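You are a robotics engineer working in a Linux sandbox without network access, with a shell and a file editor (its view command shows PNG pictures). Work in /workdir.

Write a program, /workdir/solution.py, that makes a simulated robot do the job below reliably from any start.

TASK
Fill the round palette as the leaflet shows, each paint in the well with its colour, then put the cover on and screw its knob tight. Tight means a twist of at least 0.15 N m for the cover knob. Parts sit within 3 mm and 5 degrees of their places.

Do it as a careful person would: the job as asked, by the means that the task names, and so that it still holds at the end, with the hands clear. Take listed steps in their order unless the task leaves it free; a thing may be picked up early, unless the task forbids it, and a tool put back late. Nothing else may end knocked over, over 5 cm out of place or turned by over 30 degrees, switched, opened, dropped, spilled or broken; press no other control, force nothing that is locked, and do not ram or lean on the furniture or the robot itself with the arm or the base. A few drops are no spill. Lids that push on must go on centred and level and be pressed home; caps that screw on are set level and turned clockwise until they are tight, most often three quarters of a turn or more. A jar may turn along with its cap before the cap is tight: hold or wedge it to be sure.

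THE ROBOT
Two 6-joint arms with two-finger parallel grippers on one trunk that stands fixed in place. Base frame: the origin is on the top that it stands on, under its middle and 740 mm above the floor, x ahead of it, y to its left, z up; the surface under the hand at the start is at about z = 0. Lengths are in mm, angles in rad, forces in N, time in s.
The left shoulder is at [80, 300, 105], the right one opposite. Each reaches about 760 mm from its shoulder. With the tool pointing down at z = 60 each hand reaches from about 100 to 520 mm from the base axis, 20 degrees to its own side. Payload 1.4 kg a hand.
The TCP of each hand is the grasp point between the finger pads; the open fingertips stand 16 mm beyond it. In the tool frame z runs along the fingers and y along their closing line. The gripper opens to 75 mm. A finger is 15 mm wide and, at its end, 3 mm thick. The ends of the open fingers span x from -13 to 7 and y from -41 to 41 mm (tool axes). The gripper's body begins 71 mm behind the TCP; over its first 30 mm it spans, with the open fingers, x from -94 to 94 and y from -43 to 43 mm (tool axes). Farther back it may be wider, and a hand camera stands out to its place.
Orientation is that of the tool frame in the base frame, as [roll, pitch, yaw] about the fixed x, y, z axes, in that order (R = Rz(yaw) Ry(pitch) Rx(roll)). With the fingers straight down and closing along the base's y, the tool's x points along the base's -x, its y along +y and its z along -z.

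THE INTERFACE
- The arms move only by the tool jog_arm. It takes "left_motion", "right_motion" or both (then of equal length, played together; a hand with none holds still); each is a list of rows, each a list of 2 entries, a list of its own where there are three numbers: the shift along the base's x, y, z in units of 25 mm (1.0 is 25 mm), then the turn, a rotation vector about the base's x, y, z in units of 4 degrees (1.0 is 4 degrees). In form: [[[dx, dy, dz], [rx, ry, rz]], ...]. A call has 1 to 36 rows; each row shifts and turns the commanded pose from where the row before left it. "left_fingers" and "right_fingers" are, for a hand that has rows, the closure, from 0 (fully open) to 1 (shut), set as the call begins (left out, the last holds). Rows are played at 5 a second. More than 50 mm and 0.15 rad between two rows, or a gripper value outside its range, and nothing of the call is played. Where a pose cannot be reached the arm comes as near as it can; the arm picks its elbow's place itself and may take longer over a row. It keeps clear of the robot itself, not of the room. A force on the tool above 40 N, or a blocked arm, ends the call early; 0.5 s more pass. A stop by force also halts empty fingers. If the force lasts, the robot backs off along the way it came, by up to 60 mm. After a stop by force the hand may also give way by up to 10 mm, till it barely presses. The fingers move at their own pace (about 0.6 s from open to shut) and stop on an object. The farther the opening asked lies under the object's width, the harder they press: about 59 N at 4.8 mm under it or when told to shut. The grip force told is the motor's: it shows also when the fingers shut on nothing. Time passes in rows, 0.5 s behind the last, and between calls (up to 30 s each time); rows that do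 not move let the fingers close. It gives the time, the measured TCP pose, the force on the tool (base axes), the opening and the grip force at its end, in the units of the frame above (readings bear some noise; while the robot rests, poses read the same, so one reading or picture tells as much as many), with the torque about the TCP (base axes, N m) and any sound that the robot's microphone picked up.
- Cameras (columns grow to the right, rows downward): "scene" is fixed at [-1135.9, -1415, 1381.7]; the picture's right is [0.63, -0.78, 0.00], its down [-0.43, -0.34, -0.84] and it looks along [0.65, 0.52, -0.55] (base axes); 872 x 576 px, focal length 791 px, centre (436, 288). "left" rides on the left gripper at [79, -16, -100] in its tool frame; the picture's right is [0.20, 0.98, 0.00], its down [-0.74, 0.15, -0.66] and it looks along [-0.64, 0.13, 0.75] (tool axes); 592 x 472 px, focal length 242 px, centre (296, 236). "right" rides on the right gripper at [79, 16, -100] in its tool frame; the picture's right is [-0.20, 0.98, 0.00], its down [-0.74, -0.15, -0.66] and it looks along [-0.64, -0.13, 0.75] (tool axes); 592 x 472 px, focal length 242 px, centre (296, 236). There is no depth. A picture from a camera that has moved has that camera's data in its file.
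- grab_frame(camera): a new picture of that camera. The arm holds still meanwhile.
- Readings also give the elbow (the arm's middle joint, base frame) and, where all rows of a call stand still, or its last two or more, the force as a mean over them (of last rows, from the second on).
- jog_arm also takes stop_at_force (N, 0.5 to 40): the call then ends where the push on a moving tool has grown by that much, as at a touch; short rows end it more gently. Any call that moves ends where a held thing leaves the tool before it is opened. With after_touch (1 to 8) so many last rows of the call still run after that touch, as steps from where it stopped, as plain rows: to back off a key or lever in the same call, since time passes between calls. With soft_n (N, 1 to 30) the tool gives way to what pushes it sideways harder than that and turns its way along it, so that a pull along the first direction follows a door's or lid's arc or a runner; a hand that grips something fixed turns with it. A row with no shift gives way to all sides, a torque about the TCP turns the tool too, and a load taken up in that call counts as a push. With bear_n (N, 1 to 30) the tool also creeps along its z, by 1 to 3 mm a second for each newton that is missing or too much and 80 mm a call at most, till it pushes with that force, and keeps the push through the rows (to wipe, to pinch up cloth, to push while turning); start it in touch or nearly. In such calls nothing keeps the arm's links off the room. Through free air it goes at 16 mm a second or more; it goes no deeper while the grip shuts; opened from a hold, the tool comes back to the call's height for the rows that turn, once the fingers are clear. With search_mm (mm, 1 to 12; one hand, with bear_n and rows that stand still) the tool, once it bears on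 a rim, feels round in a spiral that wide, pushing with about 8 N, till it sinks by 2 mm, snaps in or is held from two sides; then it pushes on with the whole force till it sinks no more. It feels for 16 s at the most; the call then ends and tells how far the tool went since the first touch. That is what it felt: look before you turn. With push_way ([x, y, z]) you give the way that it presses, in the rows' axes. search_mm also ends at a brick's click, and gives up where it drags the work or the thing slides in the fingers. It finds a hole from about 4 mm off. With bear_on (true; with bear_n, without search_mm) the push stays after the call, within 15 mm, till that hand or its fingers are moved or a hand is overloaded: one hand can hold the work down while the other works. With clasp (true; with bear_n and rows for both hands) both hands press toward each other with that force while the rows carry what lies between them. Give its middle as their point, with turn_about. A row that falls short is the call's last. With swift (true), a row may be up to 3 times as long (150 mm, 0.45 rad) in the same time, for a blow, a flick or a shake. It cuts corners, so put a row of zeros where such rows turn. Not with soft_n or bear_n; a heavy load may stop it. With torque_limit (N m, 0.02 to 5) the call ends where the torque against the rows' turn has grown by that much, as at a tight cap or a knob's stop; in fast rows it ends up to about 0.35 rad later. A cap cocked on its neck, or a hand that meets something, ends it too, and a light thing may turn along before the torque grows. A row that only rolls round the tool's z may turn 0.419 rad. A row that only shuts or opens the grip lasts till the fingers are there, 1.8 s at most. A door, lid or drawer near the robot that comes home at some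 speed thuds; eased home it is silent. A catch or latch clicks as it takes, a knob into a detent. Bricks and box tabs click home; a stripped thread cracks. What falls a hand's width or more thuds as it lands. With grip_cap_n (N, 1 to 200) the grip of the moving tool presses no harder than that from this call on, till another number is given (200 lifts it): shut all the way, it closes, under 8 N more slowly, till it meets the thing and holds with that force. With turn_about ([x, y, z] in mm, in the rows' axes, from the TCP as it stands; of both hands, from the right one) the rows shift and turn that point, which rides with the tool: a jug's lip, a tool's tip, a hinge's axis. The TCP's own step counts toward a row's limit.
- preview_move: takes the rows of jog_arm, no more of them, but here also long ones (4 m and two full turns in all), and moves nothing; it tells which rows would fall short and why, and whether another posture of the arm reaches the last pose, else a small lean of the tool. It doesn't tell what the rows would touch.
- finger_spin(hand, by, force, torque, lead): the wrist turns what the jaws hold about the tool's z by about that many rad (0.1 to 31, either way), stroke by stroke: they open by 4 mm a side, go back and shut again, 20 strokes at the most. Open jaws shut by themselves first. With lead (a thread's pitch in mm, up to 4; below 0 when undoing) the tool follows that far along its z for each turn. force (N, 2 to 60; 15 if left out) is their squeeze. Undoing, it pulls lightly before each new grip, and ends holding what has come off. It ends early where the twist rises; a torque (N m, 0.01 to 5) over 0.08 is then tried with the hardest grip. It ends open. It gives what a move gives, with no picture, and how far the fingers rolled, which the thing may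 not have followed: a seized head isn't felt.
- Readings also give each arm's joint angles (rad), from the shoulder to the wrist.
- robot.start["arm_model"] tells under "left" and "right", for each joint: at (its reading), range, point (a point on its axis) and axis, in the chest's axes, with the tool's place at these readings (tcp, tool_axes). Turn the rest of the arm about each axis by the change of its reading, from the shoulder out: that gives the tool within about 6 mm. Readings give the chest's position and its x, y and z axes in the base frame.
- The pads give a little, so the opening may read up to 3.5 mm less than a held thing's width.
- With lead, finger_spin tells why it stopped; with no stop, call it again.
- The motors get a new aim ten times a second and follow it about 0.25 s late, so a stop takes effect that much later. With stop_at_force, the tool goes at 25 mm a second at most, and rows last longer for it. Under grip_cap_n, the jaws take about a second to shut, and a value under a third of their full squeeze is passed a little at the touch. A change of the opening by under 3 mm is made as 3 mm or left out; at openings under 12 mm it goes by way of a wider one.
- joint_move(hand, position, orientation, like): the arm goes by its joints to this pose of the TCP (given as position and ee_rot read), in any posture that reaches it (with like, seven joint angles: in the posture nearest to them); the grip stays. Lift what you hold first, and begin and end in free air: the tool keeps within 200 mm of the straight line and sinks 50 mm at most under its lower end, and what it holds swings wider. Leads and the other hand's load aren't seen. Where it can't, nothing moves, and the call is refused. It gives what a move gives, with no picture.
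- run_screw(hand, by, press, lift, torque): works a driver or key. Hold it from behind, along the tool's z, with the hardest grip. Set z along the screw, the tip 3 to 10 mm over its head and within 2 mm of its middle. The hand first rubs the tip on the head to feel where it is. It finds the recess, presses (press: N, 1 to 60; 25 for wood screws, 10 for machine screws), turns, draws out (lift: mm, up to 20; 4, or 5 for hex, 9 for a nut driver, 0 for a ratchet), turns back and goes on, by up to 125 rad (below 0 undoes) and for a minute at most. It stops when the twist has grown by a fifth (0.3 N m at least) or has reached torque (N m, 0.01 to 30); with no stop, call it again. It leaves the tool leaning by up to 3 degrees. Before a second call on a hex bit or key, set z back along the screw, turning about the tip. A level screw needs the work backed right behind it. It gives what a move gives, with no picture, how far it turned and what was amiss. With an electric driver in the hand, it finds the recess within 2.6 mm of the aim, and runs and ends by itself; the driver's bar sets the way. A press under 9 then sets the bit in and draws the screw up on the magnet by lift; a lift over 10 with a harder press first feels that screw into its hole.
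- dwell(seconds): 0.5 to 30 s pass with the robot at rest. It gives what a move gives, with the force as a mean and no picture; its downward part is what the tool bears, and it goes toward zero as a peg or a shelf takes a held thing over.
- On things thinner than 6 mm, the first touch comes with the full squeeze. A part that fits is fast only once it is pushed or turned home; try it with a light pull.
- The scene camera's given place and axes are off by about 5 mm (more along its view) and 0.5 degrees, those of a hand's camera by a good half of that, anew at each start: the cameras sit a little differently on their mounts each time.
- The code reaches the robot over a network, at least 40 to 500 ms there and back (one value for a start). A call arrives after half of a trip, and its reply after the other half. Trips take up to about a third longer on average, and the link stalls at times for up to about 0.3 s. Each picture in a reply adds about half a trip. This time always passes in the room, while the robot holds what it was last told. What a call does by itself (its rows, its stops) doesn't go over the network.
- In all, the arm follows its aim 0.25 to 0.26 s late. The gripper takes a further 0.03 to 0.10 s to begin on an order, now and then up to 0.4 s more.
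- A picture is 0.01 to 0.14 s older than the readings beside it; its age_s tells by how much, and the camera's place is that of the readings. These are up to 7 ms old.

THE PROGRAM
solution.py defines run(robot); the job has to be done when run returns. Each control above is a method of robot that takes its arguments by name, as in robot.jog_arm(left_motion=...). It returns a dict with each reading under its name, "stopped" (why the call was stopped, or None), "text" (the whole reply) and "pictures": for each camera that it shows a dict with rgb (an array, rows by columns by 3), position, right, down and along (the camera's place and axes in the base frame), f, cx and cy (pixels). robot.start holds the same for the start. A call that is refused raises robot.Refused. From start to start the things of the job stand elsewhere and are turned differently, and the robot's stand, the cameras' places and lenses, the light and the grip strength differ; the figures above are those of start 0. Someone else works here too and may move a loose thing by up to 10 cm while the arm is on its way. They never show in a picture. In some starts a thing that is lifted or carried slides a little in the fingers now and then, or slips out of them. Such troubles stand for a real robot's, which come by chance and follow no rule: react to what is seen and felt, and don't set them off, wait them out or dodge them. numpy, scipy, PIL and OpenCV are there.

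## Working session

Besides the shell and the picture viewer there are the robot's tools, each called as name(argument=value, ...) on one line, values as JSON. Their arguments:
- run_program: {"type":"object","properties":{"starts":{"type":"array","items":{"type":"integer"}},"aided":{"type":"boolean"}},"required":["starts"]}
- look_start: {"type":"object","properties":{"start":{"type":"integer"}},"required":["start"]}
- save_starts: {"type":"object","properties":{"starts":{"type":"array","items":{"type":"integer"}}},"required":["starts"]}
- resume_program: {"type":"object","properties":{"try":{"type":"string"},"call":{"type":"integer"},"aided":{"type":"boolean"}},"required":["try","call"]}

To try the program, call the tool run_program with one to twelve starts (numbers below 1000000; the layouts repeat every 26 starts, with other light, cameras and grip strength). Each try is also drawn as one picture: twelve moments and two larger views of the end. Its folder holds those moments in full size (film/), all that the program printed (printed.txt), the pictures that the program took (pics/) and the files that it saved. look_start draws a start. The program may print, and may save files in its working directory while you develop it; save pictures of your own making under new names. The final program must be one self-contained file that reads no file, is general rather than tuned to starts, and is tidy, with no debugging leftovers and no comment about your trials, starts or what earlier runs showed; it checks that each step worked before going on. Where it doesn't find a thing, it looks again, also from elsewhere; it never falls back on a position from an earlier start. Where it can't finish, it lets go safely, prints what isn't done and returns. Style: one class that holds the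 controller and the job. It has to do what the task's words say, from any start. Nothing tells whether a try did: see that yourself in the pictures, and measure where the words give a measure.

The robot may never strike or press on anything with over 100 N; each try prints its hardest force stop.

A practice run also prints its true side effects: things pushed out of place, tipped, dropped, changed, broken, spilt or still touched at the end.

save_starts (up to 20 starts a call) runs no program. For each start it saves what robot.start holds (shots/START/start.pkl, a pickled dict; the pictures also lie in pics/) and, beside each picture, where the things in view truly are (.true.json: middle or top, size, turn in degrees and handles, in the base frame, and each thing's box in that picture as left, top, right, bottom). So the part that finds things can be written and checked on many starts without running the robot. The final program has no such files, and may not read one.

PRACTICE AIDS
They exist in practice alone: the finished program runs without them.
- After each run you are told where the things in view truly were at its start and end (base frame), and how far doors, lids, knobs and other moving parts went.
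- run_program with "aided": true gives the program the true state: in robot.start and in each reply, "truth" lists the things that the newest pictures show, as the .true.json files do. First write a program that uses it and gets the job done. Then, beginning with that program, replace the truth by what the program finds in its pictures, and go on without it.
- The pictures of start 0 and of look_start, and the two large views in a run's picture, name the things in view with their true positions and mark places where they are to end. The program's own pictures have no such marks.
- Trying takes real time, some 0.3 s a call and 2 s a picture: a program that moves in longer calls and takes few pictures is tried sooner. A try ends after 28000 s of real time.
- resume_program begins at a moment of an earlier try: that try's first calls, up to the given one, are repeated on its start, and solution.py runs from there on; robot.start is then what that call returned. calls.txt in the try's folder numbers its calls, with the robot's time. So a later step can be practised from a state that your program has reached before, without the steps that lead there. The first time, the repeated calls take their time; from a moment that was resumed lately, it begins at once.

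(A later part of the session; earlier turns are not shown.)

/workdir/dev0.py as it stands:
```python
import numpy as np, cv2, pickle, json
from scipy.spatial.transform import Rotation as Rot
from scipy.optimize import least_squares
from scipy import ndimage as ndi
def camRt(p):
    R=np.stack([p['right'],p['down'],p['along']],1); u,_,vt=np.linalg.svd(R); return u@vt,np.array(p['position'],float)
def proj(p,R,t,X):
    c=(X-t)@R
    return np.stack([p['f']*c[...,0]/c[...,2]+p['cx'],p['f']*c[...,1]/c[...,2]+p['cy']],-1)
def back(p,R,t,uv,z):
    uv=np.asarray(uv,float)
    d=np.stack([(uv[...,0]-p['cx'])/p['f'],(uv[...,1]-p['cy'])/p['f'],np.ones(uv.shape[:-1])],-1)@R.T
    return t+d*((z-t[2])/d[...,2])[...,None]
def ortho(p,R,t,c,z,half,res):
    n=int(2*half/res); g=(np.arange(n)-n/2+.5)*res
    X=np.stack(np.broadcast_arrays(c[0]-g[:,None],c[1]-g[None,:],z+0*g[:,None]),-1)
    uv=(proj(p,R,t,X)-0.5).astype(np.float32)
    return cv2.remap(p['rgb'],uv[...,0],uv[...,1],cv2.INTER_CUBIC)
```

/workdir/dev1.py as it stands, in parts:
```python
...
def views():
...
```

View /workdir/tmp/a.png

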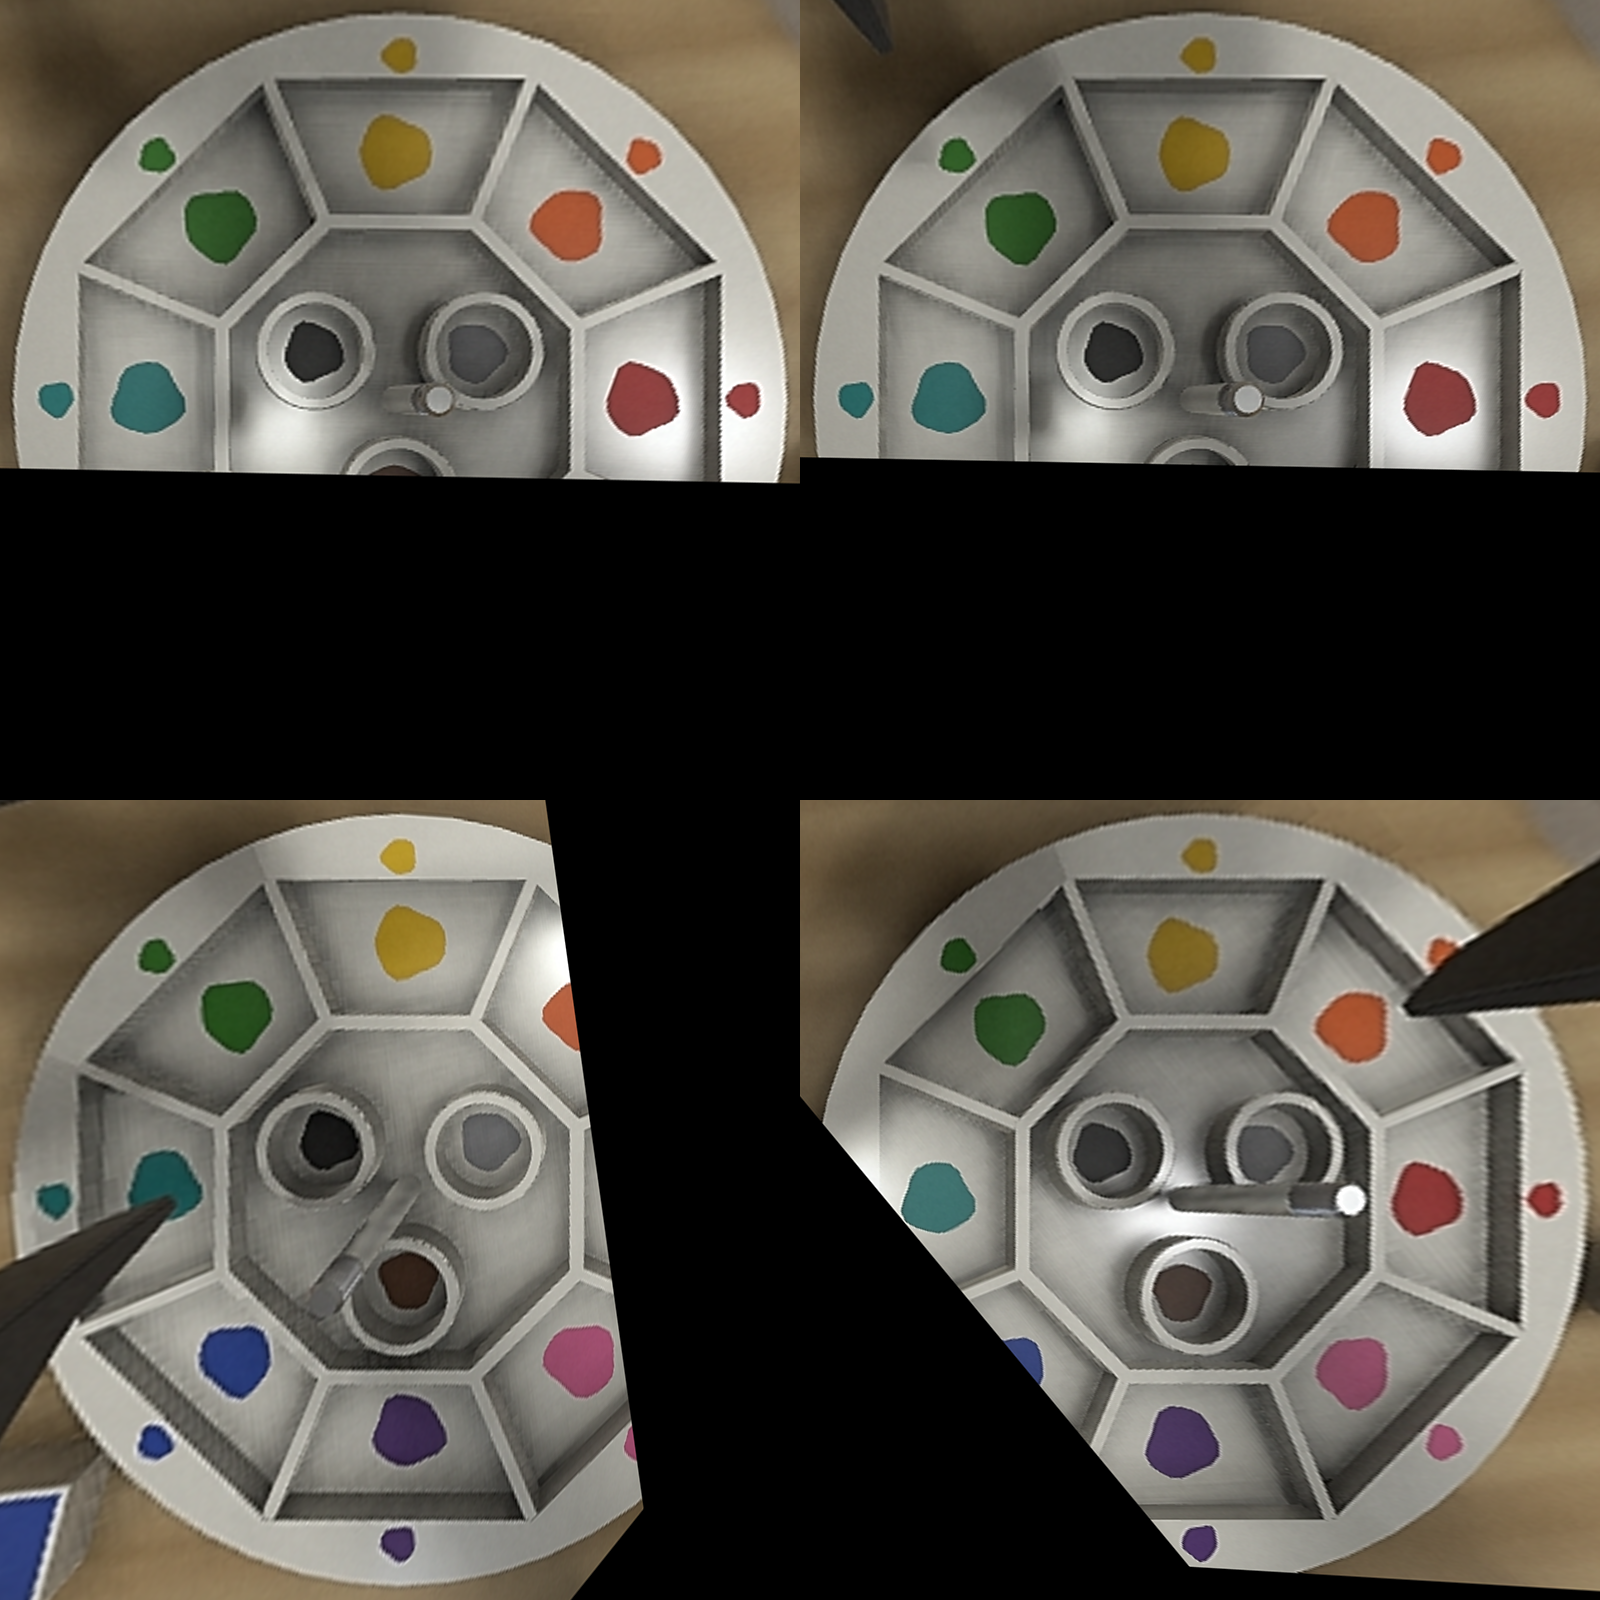

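```bash
cd /workdir; cat > dev2.py <<'EOF'
from dev1 import *
W,D=pickle.load(open('tmp/views.pkl','rb'))
def grey(p): return cv2.GaussianBlur(p['rgb'].min(2).astype(np.float32),(0,0),.6)
def seek(g,p,R,t,X,T,B,r):
    uv=proj(p,R,t,X); tt=proj(p,R,t,X+T*.1)-uv; tt/=np.linalg.norm(tt,axis=1)[:,None]
    n=np.stack([-tt[:,1],tt[:,0]],1); n*=np.sign(((proj(p,R,t,X+B*.1)-uv)*n).sum(1))[:,None]
    s=np.arange(-r-1,r+1.01,.25)
    prof=0
    for k in (-1,0,1):
        q=(uv[:,None]+n[:,None]*s[None,:,None]+k*tt[:,None]-.5).astype(np.float32)
        prof=prof+cv2.remap(g,q[...,0],q[...,1],cv2.INTER_CUBIC,borderValue=np.nan)/3
    d=prof[:,4:]-prof[:,:-4]; s=s[2:-2]
    ok=np.isfinite(d).all(1)&(((X-t)@R)[:,2]>20); d=np.nan_to_num(d)
    i=d[:,1:-1].argmax(1)+1; a=np.arange(len(i)); l,c,rr=d[a,i-1],d[a,i],d[a,i+1]
    off=s[i]+.25*np.clip(.5*(l-rr)/np.minimum(l-2*c+rr,-1e-6),-1,1)
    return uv+n*off[:,None],n,ok&(c>6)&(np.abs(off)<r)
def seg(a,b,n,Bv):
    s=np.linspace(.12,.88,n)[:,None]; a=np.array(a,float);b=np.array(b,float)
    return a+(b-a)*s,np.tile((b-a)/np.linalg.norm(b-a),(n,1)),np.tile(Bv,(n,1))
def circ(c,r,n,sg):
    a=np.linspace(0,2*np.pi,n,endpoint=False); u=np.stack([np.cos(a),np.sin(a),0*a],1)
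    return np.array(c)+u*r,np.stack([-u[:,1],u[:,0],0*a],1),u*sg
def model(g):
    Ro,a2,a1,a0,w,rc,ri,ro,zr,zo=g; z=16; t=np.tan(np.pi/8); e=w/np.cos(np.pi/8); P=[]; lab=[]
    def add(x,l): P.append(x); lab.extend([l]*len(x[0]))
    add(circ([0,0,zo],Ro,120,-1),0)
    for k in range(8):
        Q=Rot.from_euler('z',45*k,degrees=True).as_matrix()
        for l,x in [(1,seg([a2,-a2*t+e,z],[a2,a2*t-e,z],10,[1,0,0])),(2,seg([a1,-a1*t+e,z],[a1,a1*t-e,z],6,[-1,0,0])),(3,seg([a0,-a0*t,z],[a0,a0*t,z],6,[1,0,0])),(4,seg([a1,a1*t-e,z],[a2,a2*t-e,z],6,[0,1,0])),(4,seg([a1,-a1*t+e,z],[a2,-a2*t+e,z],6,[0,-1,0]))]:
            add([v@Q.T for v in x],l)
    for k in (60,180,300):
        c=[rc*np.cos(np.radians(k)),rc*np.sin(np.radians(k)),zr]
        add(circ(c,ri,24,1),5); add(circ(c,ro,24,-1),6)
    return [np.concatenate([x[i] for x in P]) for i in range(3)]+[np.array(lab)]
g=np.array([115.8,96.2,55.5,51.5,2,29.2,14.5,17.7,16,16])
if __name__=='__main__':
  poses=[(w[3],w[4]) for w in W]; G=[grey(w[0]) for w in W]
  for it in range(4):
    X,T,B,lab=model(g); M=[seek(G[i],W[i][0],*poses[i],X,T,B,2) for i in range(len(W))]
    def f(x):
        X=model(np.r_[g[0],g[1:]+x[:9]])[0]; o=[]
        for i,(R,t) in enumerate(poses):
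            y=x[9+6*i:15+6*i]; uv,n,ok=M[i]
            o.append(((proj(W[i][0],Rot.from_rotvec(y[:3]).as_matrix()@R,t+y[3:],X[ok])-uv[ok])*n[ok]).sum(1))
        return np.concatenate(o)
    s=least_squares(f,np.zeros(9+6*len(W)),loss='cauchy',f_scale=.3,max_nfev=8,x_scale='jac')
    g[1:]+=s.x[:9]; poses=[(Rot.from_rotvec(s.x[9+6*i:12+6*i]).as_matrix()@R,t+s.x[12+6*i:15+6*i]) for i,(R,t) in enumerate(poses)]
    k=113/g[0]; print(np.round(g,2),np.round(g[:8]*k,2),np.median(np.abs(s.fun)))
  for i,w in enumerate(W):
    R,t=poses[i]; t=(t-[0,0,16])*k+[0,0,16]; Rn,tn=w[5]; l=w[2]
    Rt=Rot.from_euler('xyz',l['right_ee_rot']).as_matrix(); off=-np.array([78.2,16.2,-100])
    Rp=Rot.from_euler('z',w[1]['yaw']+90,degrees=True).as_matrix()
    dR=Rp@R@Rn.T@Rp.T
    e=Rp@(t-tn)+dR@Rt@off-Rt@off
    print(i,w[6],np.round(l['right_position']),'rot',np.round(np.degrees(Rot.from_matrix(dR).as_rotvec()),1),'cam',np.round(Rp@(t-tn),1),'tcp',np.round(e,1))
  pickle.dump((g,poses),open('tmp/edges.pkl','wb'))
EOF
time python3 dev2.py
```

```text
[115.8   96.29  55.45  51.16   1.86  29.25  14.43  17.54  16.04  16.18] [113.    93.96  54.11  49.92   1.82  28.54  14.08  17.12] 0.10843834925557265
[115.8   96.27  55.44  51.15   1.87  29.24  14.43  17.55  16.05  16.12] [113.    93.94  54.1   49.91   1.82  28.54  14.08  17.12] 0.1082400791835536
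[115.8   96.27  55.44  51.15   1.87  29.24  14.43  17.55  16.05  16.13] [113.    93.94  54.1   49.91   1.82  28.54  14.08  17.12] 0.10833448853383278
[115.8   96.27  55.44  51.15   1.87  29.24  14.43  17.55  16.05  16.12] [113.    93.94  54.1   49.91   1.82  28.54  14.08  17.12] 0.10826134240866057
0 10 [ 400. -294.  137.] rot [-0.4  1.   1.6] cam [0.4 1.4 2.1] tcp [-0.9  2.9  0.9]
1 10 [ 340. -199.  143.] rot [-1.   1.1  1.5] cam [0.8 0.4 1.7] tcp [-0.8  0.7  0.4]
2 10 [ 340. -199.  108.] rot [-1.   1.1  1.4] cam [0.9 0.2 1.6] tcp [-0.7  0.3  0.4]
3 9 [ 361. -200.  110.] rot [-0.7  0.6  1.7] cam [2.1 1.8 2.1] tcp [1.3 2.2 1.6]
4 10 [ 323. -203.  108.] rot [-1.2  0.9  1.3] cam [ 0.4 -2.7  1.9] tcp [-2.3 -3.1 -0.4]
5 11 [ 327. -201.  108.] rot [-1.1  0.9  1.3] cam [ 3.  -3.4  1. ] tcp [-0.5 -5.  -0.7]
6 9 [ 325. -196.  108.] rot [-1.3  1.3  1.7] cam [-0.6  3.4 -1.5] tcp [-0.1  2.8 -0.7]
7 8 [ 325. -198.  108.] rot [-1.2  1.4  1.7] cam [ 1.8  3.8 -3.2] tcp [ 2.5  1.5 -0.9]
8 9 [ 282. -202.   89.] rot [-1.7  0.9  1.2] cam [-0.5 -0.1  0.3] tcp [-1.5 -0.7 -0.6]
9 6 [ 378. -202.   62.] rot [-1.4  1.   1.6] cam [-1.7  0.7  1.4] tcp [-2.9  1.   0.2]
10 6 [ 381. -201.   94.] rot [-1.4  1.1  1.7] cam [-1.3  1.2  0.7] tcp [-2.5  1.6 -0.6]
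11 6 [ 244. -399.  109.] rot [0.4 1.1 1.8] cam [-1.9  6.   1.4] tcp [-2.2  9.3 -0.5]
12 8 [ 213. -380.   61.] rot [0.4 1.1 1.6] cam [-1.8  5.3  1.5] tcp [-2.3  8.3 -0.4]
13 8 [ 280. -381.  120.] rot [-0.   1.1  1.4] cam [-2.6  3.2  1.5] tcp [-3.9  5.4 -0.3]
14 8 [ 281. -382.  120.] rot [-0.   1.2  1.5] cam [-2.4  3.1  1.6] tcp [-3.7  5.4 -0.3]
15 10 [ 399. -295.  121.] rot [-0.4  1.1  1.8] cam [0.2 2.3 2.4] tcp [-1.3  4.1  1.1]
16 6 [ 396. -295.  128.] rot [ 0.  -3.8  0.6] cam [-10.9  -3.2  -7.3] tcp [-4.1 -2.3 -2.1]
17 8 [ 398. -294.  121.] rot [ 0.8 -1.1  0.1] cam [-1.4 -1.6 -2.7] tcp [ 0.5 -0.  -1.4]
18 7 [ 398. -295.  121.] rot [ 2.8 -0.8 -0.1] cam [ 4.8 -4.4 -8.1] tcp [ 6.2  0.5 -7.7]
19 10 [ 398. -294.  121.] rot [ 1.1  1.4 -1.7] cam [1.7 5.  1.7] tcp [-1.3  4.7 -0.5]
20 10 [ 398. -295.  120.] rot [-0.4 -1.   3.4] cam [-0.6 -3.9 -5.2] tcp [ 2.  -0.  -3.8]
21 10 [ 398. -295.  121.] rot [-0.7  0.1  1.4] cam [ 0.5 -1.3 -6.6] tcp [ 0.7 -0.6 -6.6]
22 10 [ 400. -295.  120.] rot [-0.7  2.9 -1. ] cam [ 8.1  2.1 -3.7] tcp [ 2.7 -0.4 -7.2]
23 8 [ 398. -294.  121.] rot [ 0.1  1.6 -0.7] cam [ 5.6 -2.2 -6.6] tcp [ 2.5 -2.8 -8.8]
24 10 [ 399. -294.  120.] rot [-1.2  3.9 -1.4] cam [9.5 1.7 2. ] tcp [ 1.9 -2.3 -2.7]
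25 8 [ 398. -295.  122.] rot [-1.7  1.3 -0.1] cam [6.1 0.5 0.1] tcp [ 3.7 -2.6 -1.1]
26 8 [ 399. -294.  121.] rot [1.8 0.1 4.1] cam [ 1.8 -8.3 -4.7] tcp [ 2.4  0.3 -5.2]
27 10 [ 399. -295.  121.] rot [ 0.4  0.5 -3.6] cam [ 8.2  1.7 -8.5] tcp [ 6.2 -2.3 -9.3]
28 6 [ 399. -295.  121.] rot [ 2.7  2.1 -3.4] cam [ 2.3  1.8 -0.4] tcp [-2.4  2.2 -3.9]
29 7 [ 400. -294.  120.] rot [-0.4  2.7  1.3] cam [ 7.1 -3.4 -1.1] tcp [ 2.6 -2.5 -4.5]
30 10 [ 399. -295.  121.] rot [0.2 1.6 0.8] cam [ 2.6 -1.6 -8.3] tcp [ -0.   -0.1 -10.5]
31 8 [ 397. -295.  127.] rot [-0.8 -3.7 -5.5] cam [ -4.8   8.8 -13.8] tcp [-0.   0.  -8.5]
32 9 [ 399. -294.  124.] rot [ 1.1  4.8 -0.6] cam [5.6 0.4 1.7] tcp [-3.1  1.6 -4.7]
33 8 [ 399. -296.  121.] rot [-1.4  1.3  2.1] cam [ 0.5 -3.5 -4.2] tcp [-1.2 -3.2 -5.5]
34 10 [ 399. -295.  120.] rot [2.3 2.8 1.1] cam [ 5.8 -4.5 -0.8] tcp [ 0.9  1.  -5. ]
35 10 [ 397. -295.  122.] rot [ 0.  -1.8 -3. ] cam [-2.8  6.1 -7.4] tcp [-0.5  2.1 -4.9]
36 9 [ 394. -295.  128.] rot [-0.4 -3.5 -1.9] cam [-3.5  2.5 -8.4] tcp [ 2.1 -0.7 -3.5]
real	0m19.487s
user	0m25.711s
sys	0m0.339s
```

```bash
cd /workdir; cat > dev3.py <<'EOF'
from dev0 import *
np.set_printoptions(suppress=True,linewidth=170,precision=3)
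def rot(v): return Rot.from_rotvec(v).as_matrix()
def chain(m,q):
    R=np.eye(3);t=np.zeros(3);P=[];A=[]
    for i in (0,1,3,4,5,6):
        a=np.array(m['axis'][i]);a/=np.linalg.norm(a);p=np.array(m['point'][i])
        P.append(R@p+t);A.append(R@a)
        Q=rot(a*(q[i]-m['at'][i])); t=t+R@(p-Q@p); R=R@Q
    return R@np.array(m['tool_axes']).T,R@m['tcp']+t,np.array(P),np.array(A)
if __name__=='__main__':
  for s in (0,5,11):
    d=pickle.load(open(f'shots/{s}/start.pkl','rb'))
    print(d['chest position'],d['chest axes'])
    for h in ('left','right'):
        m=d['arm_model'][h]
        R,t,P,A=chain(m,[0,0,0,np.pi/2,np.pi/2,np.pi/2,0])
        print(s,h,t,R.T.ravel());print(P.ravel());print(A.ravel())
  d=pickle.load(open(f'shots/0/start.pkl','rb'))
  for h,r,l in pickle.load(open('runs/004_start0/log.pkl','rb'))[:-1:2]:
    R,t,P,A=chain(d['arm_model'][h],l[h+'_joint angles'])
    print(h,l[h+'_joint angles'],t+d['chest position']-l[h+'_position'],np.degrees(Rot.from_matrix(R@Rot.from_euler('xyz',l[h+'_ee_rot']).as_matrix().T).as_rotvec()))
EOF
python3 dev3.py
```

```text
[0.0, 0.1, 104.9] [[1.0, 0.0, 0.0], [0.0, 1.0, 0.0], [0.0, 0.0, 1.0]]
0 left [281.047 299.955  83.77 ] [-1.  0.  0. -0.  1.  0. -0.  0. -1.]
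[ 60.    300.    -40.9    80.001 299.957   0.     80.003 299.93  263.991 325.043 300.008 323.99  364.48  300.015 250.068 325.042 300.005 214.686]
[ 0.  0. -1. -0.  1.  0. -0.  1.  0. -0.  1.  0.  1.  0. -0.  0. -0.  1.]
0 right [ 280.993 -300.019   83.708] [-1.  0. -0.  0.  1. -0.  0. -0. -1.]
[  60.    -300.     -40.9     80.001 -299.968    0.      80.017 -299.928  264.095  324.931 -299.935  324.019  364.472 -299.954  250.071  324.952 -300.     214.697]
[ 0.  0.  1.  0.  1.  0.  0.  1. -0.  0.  1. -0. -1.  0. -0.  0. -0. -1.]
[0.0, 0.1, 105.0] [[1.0, 0.0, 0.0], [0.0, 1.0, 0.0], [0.0, 0.0, 1.0]]
5 left [281.03  300.018  83.742] [-1. -0. -0. -0.  1. -0.  0. -0. -1.]
[ 60.    300.    -40.9    80.001 299.971   0.     79.995 300.025 264.028 324.926 299.976 324.057 364.464 300.012 250.036 325.025 300.036 214.755]
[ 0.  0. -1. -0.  1.  0. -0.  1.  0. -0.  1. -0.  1.  0.  0. -0.  0.  1.]
5 right [ 281.024 -299.937   83.767] [-1. -0. -0. -0.  1.  0.  0.  0. -1.]
[  60.    -300.     -40.9     80.001 -299.995    0.      80.033 -300.012  264.033  324.945 -299.967  324.105  364.446 -299.946  250.074  324.978 -300.014  214.8  ]
[ 0.  0.  1. -0.  1.  0. -0.  1.  0. -0.  1.  0. -1. -0. -0.  0.  0. -1.]
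[-0.1, -0.0, 104.7] [[1.0, 0.0, 0.0], [0.0, 1.0, 0.0], [0.0, 0.0, 1.0]]
11 left [280.998 300.028  83.761] [-1.  0.  0. -0.  1. -0. -0. -0. -1.]
[ 60.    300.    -40.9    80.001 299.982   0.     80.009 300.    264.082 324.933 299.987 324.014 364.516 300.039 249.979 324.934 299.957 214.704]
[ 0.  0. -1.  0.  1.  0.  0.  1.  0.  0.  1. -0.  1. -0. -0.  0.  0.  1.]
11 right [ 281.004 -300.004   83.72 ] [-1. -0.  0. -0.  1. -0.  0. -0. -1.]
[  60.    -300.     -40.9     80.    -300.007    0.      80.014 -299.976  264.068  324.98  -300.001  324.078  364.488 -300.03   250.069  324.976 -300.042  214.769]
[ 0.  0.  1. -0.  1.  0. -0.  1. -0. -0.  1. -0. -1. -0. -0.  0. -0. -1.]
right [0.012, 0.454, 0.0, 1.222, 1.473, 1.562, 0.012] [ 0.128  0.142 -0.759] [ 0.002  0.025 -0.024]
right [0.297, 0.274, 0.0, 1.583, 1.3, 1.559, 0.293] [ 0.171  0.184 -0.091] [ 0.011 -0.054  0.021]
right [0.389, 0.068, 0.0, 1.805, 1.147, 1.508, -0.466] [-0.17   0.358  0.095] [ 0.016 -0.054  0.004]
right [0.312, 0.052, 0.0, 1.819, 1.208, 1.709, 1.175] [-0.091 -0.466  0.27 ] [-0.102 -0.026 -0.129]
right [0.393, -0.068, 0.0, 2.018, 1.061, 1.639, 0.401] [ 0.317  0.207 -0.115] [0.059 0.006 0.064]
right [0.29, 0.286, 0.0, 1.607, 1.115, 1.627, 0.288] [ 0.198 -0.119 -0.163] [-0.011 -0.064  0.053]
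right [-0.442, 0.398, 0.0, 1.546, 1.066, 1.517, -0.433] [ 0.293 -0.253 -0.262] [-0.072 -0.057  0.025]
right [-0.48, -0.335, 0.0, 2.34, 0.99, 1.541, -0.133] [ 0.105 -0.199  0.156] [-0.065 -0.057 -0.004]
right [-0.325, -0.119, 0.0, 1.943, 1.169, 1.531, -0.314] [-0.139  0.228 -0.065] [0.005 0.022 0.069]
left [0.632, 0.531, 0.0, 1.208, 1.414, 1.559, 0.103] [-0.141  0.062 -0.371] [ 0.121 -0.03  -0.026]
left [0.524, 0.386, 0.0, 1.677, 1.096, 1.569, 1.618] [ 0.285 -0.231 -0.   ] [ 0.028 -0.079 -0.033]
left [0.244, 0.658, 0.0, 1.196, 1.274, 1.571, 0.255] [-0.062  0.2    0.031] [ 0.025 -0.066  0.139]
```

```bash
cd /workdir; cat > kin.py <<'EOF'
import numpy as np
from scipy.spatial.transform import Rotation as Rot
np.set_printoptions(suppress=True,linewidth=170,precision=3)
def rx(a): c,s=np.cos(a),np.sin(a); return np.array([[1,0,0],[0,c,-s],[0,s,c]])
def ry(a): c,s=np.cos(a),np.sin(a); return np.array([[c,0,s],[0,1,0],[-s,0,c]])
def rz(a): c,s=np.cos(a),np.sin(a); return np.array([[c,-s,0],[s,c,0],[0,0,1]])
def rot(v): return Rot.from_rotvec(v).as_matrix()
def rvec(R): return Rot.from_matrix(R).as_rotvec()
DOWN=np.diag([-1.,1,-1]); BASE={'left':np.array([60,300,105.]),'right':np.array([60,-300,105.])}
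def qread(r,h):
    q=r[h+'_joint angles']; s=1 if h=='right' else -1
    return np.array([s*q[0],q[1],q[3]-np.pi/2,q[4]-np.pi/2,-s*(q[5]-np.pi/2),-s*q[6]])
def fk(h,q,full=False):
    R0=rz(q[0]); S=BASE[h]+R0@[20,0,0]; R1=R0@ry(q[1]); E=S+R1@[0,0,264]; R2=R1@ry(q[2]); K=E+R2@[245,0,60]
    R3=R2@ry(q[3]); W=K+R3@[0,0,-74]; R4=R3@rx(q[4]); R=R4@rz(q[5])@DOWN; p=W+R@[44,0,166.3]
    if full: return p,R,np.array([BASE[h],S,E,K,W,W]),np.array([[0,0,1],R0[:,1],R0[:,1],R0[:,1],R3[:,0],R4[:,2]])
    return p,R
def ik(h,p,R):
    W=np.asarray(p,float)-R@[44,0,166.3]-BASE[h]; a=np.arctan2(W[1],W[0])
    pitch,b,c=Rot.from_matrix(rz(-a)@R@DOWN).as_euler('YXZ')
    x=np.hypot(W[0],W[1])-20+74*np.sin(pitch); z=W[2]+74*np.cos(pitch); L=np.hypot(245,60); d=np.hypot(x,z)
    if d>264+L-1: return None
    q1=np.arctan2(x,z)-np.arccos((264**2+d*d-L*L)/(2*264*d))
    q2=np.arccos((d*d-264**2-L*L)/(2*264*L))-np.arctan2(245,60)
    return np.array([a,q1,q2,pitch-q1-q2,b,c])
def ok(q): return q is not None and q[3]<-.05 and abs(q[5])<2.03 and q[2]<1.45
def pose(r,h): return np.array(r[h+'_position'],float),Rot.from_euler('xyz',r[h+'_ee_rot']).as_matrix()
EOF
cat > solution.py <<'EOF'
import sys,pickle; sys.path.insert(0,'/workdir')
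from kin import *
def run(robot):
    st=robot.start; LOG=[]; h='right'; rng=np.random.default_rng(1)
    S={'c':pose(st,h)}
    def go(q,pic=True,step=30):
        p,R=fk(h,q); p0,R0=S['c']; rv=rvec(R@R0.T)
        n=int(max(1,np.ceil(np.linalg.norm(p-p0)/step),np.ceil(np.linalg.norm(rv)/0.13)))
        r=robot.jog_arm(right_motion=[[list((p-p0)/n/25),list(np.degrees(rv)/n/4)]]*n); S['c']=(p,R)
        if 'reach' in r['text'] or r['stopped']: print(r['text'])
        g=robot.grab_frame(camera=h) if pic else None
        r2=robot.dwell(seconds=0.5) if pic else None
        LOG.append((q,n,r,g,r2)); return r,g
    P=lambda r:[t for t in r['truth'] if 'round' in t['name']][0]['centre']
    r,g=go(ik(h,[380,-280,120],DOWN)); c=P(g)
    k=0; yaw=0
    while k<36:
        y=np.clip(yaw+rng.uniform(-1.2,1.2),-1.7,2.1)
        R=rz(y)@ry(rng.uniform(-.25,.1))@rx(rng.uniform(-.12,.12))@DOWN
        p=np.array([c[0],c[1],0])+rz(y)@[rng.uniform(-70,20),rng.uniform(-60,60),rng.uniform(108,135)]
        q=ik(h,p,R)
        if not ok(q) or q[3]>-.1 or np.linalg.norm(p[:2]-[60,-300])<190 or p[0]>420 or p[1]>-100: continue
        yaw=y; k+=1; r,g=go(q); c=P(g) if any('round' in t['name'] for t in g['truth']) else c
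    q0=ik(h,[c[0]-40,c[1],110],DOWN); go(q0)
    for i in range(30):
        go(q0+rng.uniform(-1,1,6)*[.012,.012,.012,.02,.02,.03])
    for j in range(6):
        for s in [1,2,3,4,3,2,1,0,-1,-2]:
            q=q0.copy(); q[j]+=s*.008; go(q,False)
    pickle.dump((st,LOG),open('log.pkl','wb'))
EOF
python3 -c "
from kin import *
import pickle
for h,r,l in pickle.load(open('runs/004_start0/log.pkl','rb'))[:-1:3]:
    q=qread(l,h); p,R=fk(h,q); p2,R2=pose(l,h); print(h,p-p2,np.degrees(rvec(R@R2.T)),ik(h,p2,R2)-q)
"
```

```text
right [ 0.103  0.07  -0.659] [ 0.007  0.029 -0.023] [-0.    -0.001 -0.002  0.002 -0.     0.   ]
right [ 0.184 -0.097  0.109] [-0.03  -0.018 -0.037] [ 0.    -0.     0.001 -0.001  0.001  0.   ]
right [-0.056 -0.5    0.32 ] [-0.099 -0.022 -0.128] [ 0.001  0.001  0.001 -0.002  0.002  0.002]
right [-0.416  0.052 -0.298] [ 0.038  0.096 -0.072] [ 0.    -0.    -0.001 -0.    -0.001  0.001]
right [ 0.289 -0.338 -0.201] [-0.065 -0.054  0.026] [ 0.    -0.    -0.     0.002  0.001 -0.001]
right [ 0.067 -0.105 -0.24 ] [-0.04   0.08  -0.114] [-0.    -0.001  0.     0.     0.001  0.002]
left [-0.158  0.02  -0.335] [ 0.117 -0.031 -0.025] [ 0.001 -0.    -0.001  0.001 -0.002 -0.001]
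left [-0.256 -0.173 -0.231] [ 0.047 -0.026  0.026] [ 0.001  0.001 -0.001  0.001 -0.001 -0.002]
```

run_program(starts=[1,4,13,20], aided=true)

```text
start 1: the program ran to its end; ended at 213 s after 264 calls; force stops 0; side effects: none; picture: runs/005_start1/film.png
truly, at the start (base frame, mm): round palette middle [316.0, -147.0, 35.0], turned -95.0 degrees; blue paint pan middle [129.0, -43.0, 10.0], turned -32.0 degrees; red paint pan middle [313.0, 29.0, 10.0], turned 7.0 degrees; green paint pan middle [435.0, 30.0, 10.0], turned 4.0 degrees; yellow paint pan middle [127.0, 96.0, 10.0], turned 44.0 degrees; purple paint pan middle [209.0, 126.0, 10.0], turned 6.0 degrees; orange paint pan middle [412.0, 131.0, 10.0], turned -3.0 degrees; teal paint pan middle [228.0, 239.0, 10.0], turned -9.0 degrees; pink paint pan middle [328.0, 157.0, 10.0], turned 3.0 degrees; black paint pot middle [200.0, -339.0, 10.0], turned -98.0 degrees; brown paint pot middle [185.0, -411.0, 10.0], turned -94.0 degrees; palette cover middle [352.0, -462.0, 18.0], turned -91.0 degrees; cover knob middle [396.0, 213.0, 9.0], turned -99.0 degrees; palette leaflet middle [594.0, -156.0, 133.0], turned -91.0 degrees; saucer middle [7.0, -485.0, 14.0], turned -90.0 degrees
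truly, at the end (base frame, mm): round palette middle [316.0, -147.0, 35.0], turned -95.0 degrees; blue paint pan middle [129.0, -43.0, 10.0], turned -32.0 degrees; red paint pan middle [313.0, 29.0, 10.0], turned 7.0 degrees; green paint pan middle [435.0, 30.0, 10.0], turned 4.0 degrees; yellow paint pan middle [127.0, 96.0, 10.0], turned 44.0 degrees; purple paint pan middle [209.0, 126.0, 10.0], turned 6.0 degrees; orange paint pan middle [412.0, 131.0, 10.0], turned -3.0 degrees; teal paint pan middle [228.0, 239.0, 10.0], turned -9.0 degrees; pink paint pan middle [328.0, 157.0, 10.0], turned 3.0 degrees; black paint pot middle [200.0, -339.0, 10.0], turned -98.0 degrees; brown paint pot middle [185.0, -411.0, 10.0], turned -94.0 degrees; palette cover middle [352.0, -462.0, 18.0], turned -91.0 degrees; cover knob middle [396.0, 213.0, 9.0], turned -99.0 degrees; palette leaflet middle [594.0, -156.0, 133.0], turned -91.0 degrees; saucer middle [7.0, -485.0, 14.0], turned -90.0 degrees

start 4: the program ran to its end; ended at 274 s after 264 calls; force stops 0; side effects: none; picture: runs/005_start4/film.png
truly, at the start (base frame, mm): round palette middle [396.0, -194.0, 35.0], turned -86.0 degrees; blue paint pan middle [297.0, -15.0, 10.0], turned -12.0 degrees; red paint pan middle [399.0, -16.0, 10.0], turned 4.0 degrees; green paint pan middle [473.0, -15.0, 10.0], turned 12.0 degrees; yellow paint pan middle [208.0, 82.0, 10.0], turned -16.0 degrees; purple paint pan middle [385.0, 77.0, 10.0], turned 6.0 degrees; orange paint pan middle [513.0, 83.0, 10.0], turned -37.0 degrees; teal paint pan middle [308.0, 106.0, 10.0], turned -20.0 degrees; pink paint pan middle [333.0, 204.0, 10.0], turned 13.0 degrees; grey paint pot middle [200.0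, -250.0, 10.0], turned -65.0 degrees; black paint pot middle [144.0, -399.0, 10.0], turned -69.0 degrees; brown paint pot middle [215.0, -507.0, 10.0], turned -58.0 degrees; palette cover middle [407.0, -466.0, 18.0], turned -88.0 degrees; cover knob middle [444.0, 202.0, 9.0], turned -89.0 degrees; palette leaflet middle [641.0, -209.0, 133.0], turned -91.0 degrees; saucer middle [57.0, -535.0, 14.0], turned -90.0 degrees
truly, at the end (base frame, mm): round palette middle [396.0, -194.0, 35.0], turned -86.0 degrees; blue paint pan middle [297.0, -15.0, 10.0], turned -12.0 degrees; red paint pan middle [399.0, -16.0, 10.0], turned 4.0 degrees; green paint pan middle [473.0, -15.0, 10.0], turned 12.0 degrees; yellow paint pan middle [208.0, 82.0, 10.0], turned -16.0 degrees; purple paint pan middle [385.0, 77.0, 10.0], turned 6.0 degrees; orange paint pan middle [513.0, 83.0, 10.0], turned -37.0 degrees; teal paint pan middle [308.0, 106.0, 10.0], turned -20.0 degrees; pink paint pan middle [333.0, 204.0, 10.0], turned 13.0 degrees; black paint pot middle [144.0, -399.0, 10.0], turned -69.0 degrees; brown paint pot middle [215.0, -507.0, 10.0], turned -58.0 degrees; palette cover middle [407.0, -466.0, 18.0], turned -88.0 degrees; cover knob middle [444.0, 202.0, 9.0], turned -89.0 degrees; palette leaflet middle [641.0, -209.0, 133.0], turned -91.0 degrees

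start 13: the program ran to its end; ended at 211 s after 264 calls; force stops 0; side effects: none; picture: runs/005_start13/film.png
truly, at the start (base frame, mm): round palette middle [341.0, -200.0, 35.0], turned -95.0 degrees; blue paint pan middle [284.0, -17.0, 10.0], turned -16.0 degrees; red paint pan middle [408.0, -21.0, 10.0], turned 4.0 degrees; green paint pan middle [474.0, -21.0, 10.0], turned 13.0 degrees; yellow paint pan middle [200.0, 60.0, 10.0], turned 21.0 degrees; purple paint pan middle [363.0, 72.0, 10.0], turned 4.0 degrees; orange paint pan middle [546.0, 79.0, 10.0], turned -27.0 degrees; teal paint pan middle [294.0, 147.0, 10.0], turned 8.0 degrees; pink paint pan middle [387.0, 198.0, 10.0], turned -5.0 degrees; grey paint pot middle [125.0, -238.0, 10.0], turned -71.0 degrees; black paint pot middle [264.0, -405.0, 10.0], turned -101.0 degrees; brown paint pot middle [172.0, -415.0, 10.0], turned -100.0 degrees; palette cover middle [414.0, -454.0, 18.0], turned -90.0 degrees; cover knob middle [426.0, 64.0, 9.0], turned -58.0 degrees; palette leaflet middle [646.0, -233.0, 133.0], turned -91.0 degrees; saucer middle [57.0, -535.0, 14.0], turned -90.0 degrees
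truly, at the end (base frame, mm): round palette middle [341.0, -200.0, 35.0], turned -95.0 degrees; blue paint pan middle [284.0, -17.0, 10.0], turned -16.0 degrees; red paint pan middle [408.0, -21.0, 10.0], turned 4.0 degrees; green paint pan middle [474.0, -21.0, 10.0], turned 13.0 degrees; yellow paint pan middle [200.0, 60.0, 10.0], turned 21.0 degrees; purple paint pan middle [363.0, 72.0, 10.0], turned 4.0 degrees; orange paint pan middle [546.0, 79.0, 10.0], turned -27.0 degrees; teal paint pan middle [294.0, 147.0, 10.0], turned 8.0 degrees; pink paint pan middle [387.0, 198.0, 10.0], turned -5.0 degrees; grey paint pot middle [125.0, -238.0, 10.0], turned -71.0 degrees; black paint pot middle [264.0, -405.0, 10.0], turned -101.0 degrees; brown paint pot middle [172.0, -415.0, 10.0], turned -100.0 degrees; palette cover middle [414.0, -454.0, 18.0], turned -90.0 degrees; cover knob middle [426.0, 64.0, 9.0], turned -58.0 degrees; palette leaflet middle [646.0, -233.0, 133.0], turned -91.0 degrees; saucer middle [57.0, -535.0, 14.0], turned -90.0 degrees

start 20: the program ran to its end; ended at 299 s after 264 calls; force stops 0; side effects: none; picture: runs/005_start20/film.png
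truly, at the start (base frame, mm): round palette middle [324.0, -202.0, 35.0], turned -83.0 degrees; blue paint pan middle [278.0, -18.0, 10.0], turned -13.0 degrees; green paint pan middle [480.0, -18.0, 10.0], turned -4.0 degrees; yellow paint pan middle [214.0, 81.0, 10.0], turned 33.0 degrees; purple paint pan middle [390.0, 75.0, 10.0], turned -1.0 degrees; orange paint pan middle [491.0, 87.0, 10.0], turned 14.0 degrees; teal paint pan middle [277.0, 177.0, 10.0], turned 9.0 degrees; pink paint pan middle [375.0, 214.0, 10.0], turned -30.0 degrees; grey paint pot middle [218.0, -373.0, 10.0], turned -76.0 degrees; black paint pot middle [210.0, -421.0, 10.0], turned -99.0 degrees; brown paint pot middle [237.0, -503.0, 10.0], turned -106.0 degrees; palette cover middle [404.0, -482.0, 18.0], turned -96.0 degrees; cover knob middle [558.0, 168.0, 9.0], turned -101.0 degrees; palette leaflet middle [644.0, -168.0, 133.0], turned -88.0 degrees; saucer middle [57.0, -535.0, 14.0], turned -90.0 degrees
truly, at the end (base frame, mm): round palette middle [324.0, -202.0, 35.0], turned -83.0 degrees; blue paint pan middle [278.0, -18.0, 10.0], turned -13.0 degrees; red paint pan middle [370.0, -16.0, 10.0], turned 2.0 degrees; green paint pan middle [480.0, -18.0, 10.0], turned -4.0 degrees; yellow paint pan middle [214.0, 81.0, 10.0], turned 33.0 degrees; purple paint pan middle [390.0, 75.0, 10.0], turned -1.0 degrees; orange paint pan middle [491.0, 87.0, 10.0], turned 14.0 degrees; teal paint pan middle [277.0, 177.0, 10.0], turned 9.0 degrees; pink paint pan middle [375.0, 214.0, 10.0], turned -30.0 degrees; grey paint pot middle [218.0, -373.0, 10.0], turned -76.0 degrees; black paint pot middle [210.0, -421.0, 10.0], turned -99.0 degrees; brown paint pot middle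 [237.0, -503.0, 10.0], turned -106.0 degrees; palette cover middle [404.0, -482.0, 18.0], turned -96.0 degrees; cover knob middle [558.0, 168.0, 9.0], turned -101.0 degrees; palette leaflet middle [644.0, -168.0, 133.0], turned -88.0 degrees; saucer middle [57.0, -535.0, 14.0], turned -90.0 degrees
```

```bash
cd /workdir; python3 -c "import matplotlib; print(matplotlib.__version__)"; cat runs/005_*/printed.txt | grep -i reach | head -5; cat > dev4.py <<'EOF'
from kin import *
import pickle,cv2
img=np.full((4*300,6*300,3),255,np.uint8)
for si,s in enumerate((1,4,13,20)):
    st,L=pickle.load(open(f'runs/005_start{s}/log.pkl','rb'))
    Q=np.array([l[0] for l in L]); A=np.array([qread(l[2],'right') for l in L])
    B=np.array([qread(l[4],'right') for l in L if l[4]])
    print(s,'creep mrad',np.std((B-A[:len(B)])*1e3,0), 'first', (Q[0]-A[0])*1e3)
    for i in range(1,len(L)):
        for j in range(6):
            prev=B[i-1,j] if i-1<len(B) else A[i-1,j]
            dq=(Q[i,j]-prev)*1e3; e=(Q[i,j]-A[i,j])*1e3
            x=np.sign(dq)*min(abs(dq),40+10*np.log(max(abs(dq),1)/40) if abs(dq)>40 else 1e9)
            cv2.circle(img,(int(j*300+150+x*1.8),int(si*300+150-e*4)),2,(255,0,0) if i<38 else (0,0,255) if i<68 else (0,140,0),-1)
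    for j in range(6):
        cv2.line(img,(j*300,si*300+150),(j*300+290,si*300+150),(0,0,0)); cv2.line(img,(j*300+150,si*300),(j*300+150,si*300+290),(0,0,0))
        for k in (-20,-10,10,20): cv2.line(img,(j*300+140,si*300+150-4*k),(j*300+160,si*300+150-4*k),(0,0,0))
cv2.imwrite('tmp/a.png',img)
EOF
python3 dev4.py
```

```text
1 creep mrad [0.8   0.772 0.93  0.901 1.19  1.224] first [  5.89  -19.282  14.482 -11.607  -6.796  -7.89 ]
4 creep mrad [0.82  1.662 1.851 1.614 1.182 0.969] first [  2.89  -12.282   2.482  -5.607  -6.796  -2.89 ]
13 creep mrad [0.953 0.736 0.926 1.292 1.007 0.992] first [  7.89  -17.282   9.482 -11.607  -6.796  -5.89 ]
20 creep mrad [0.99  0.882 0.883 0.928 0.901 1.424] first [  2.89  -19.282  13.482  -9.607  -4.796  -7.89 ]Traceback (most recent call last):
  File "<string>", line 1, in <module>
    import matplotlib; print(matplotlib.__version__)
    ^^^^^^^^^^^^^^^^^
ModuleNotFoundError: No module named 'matplotlib'
```

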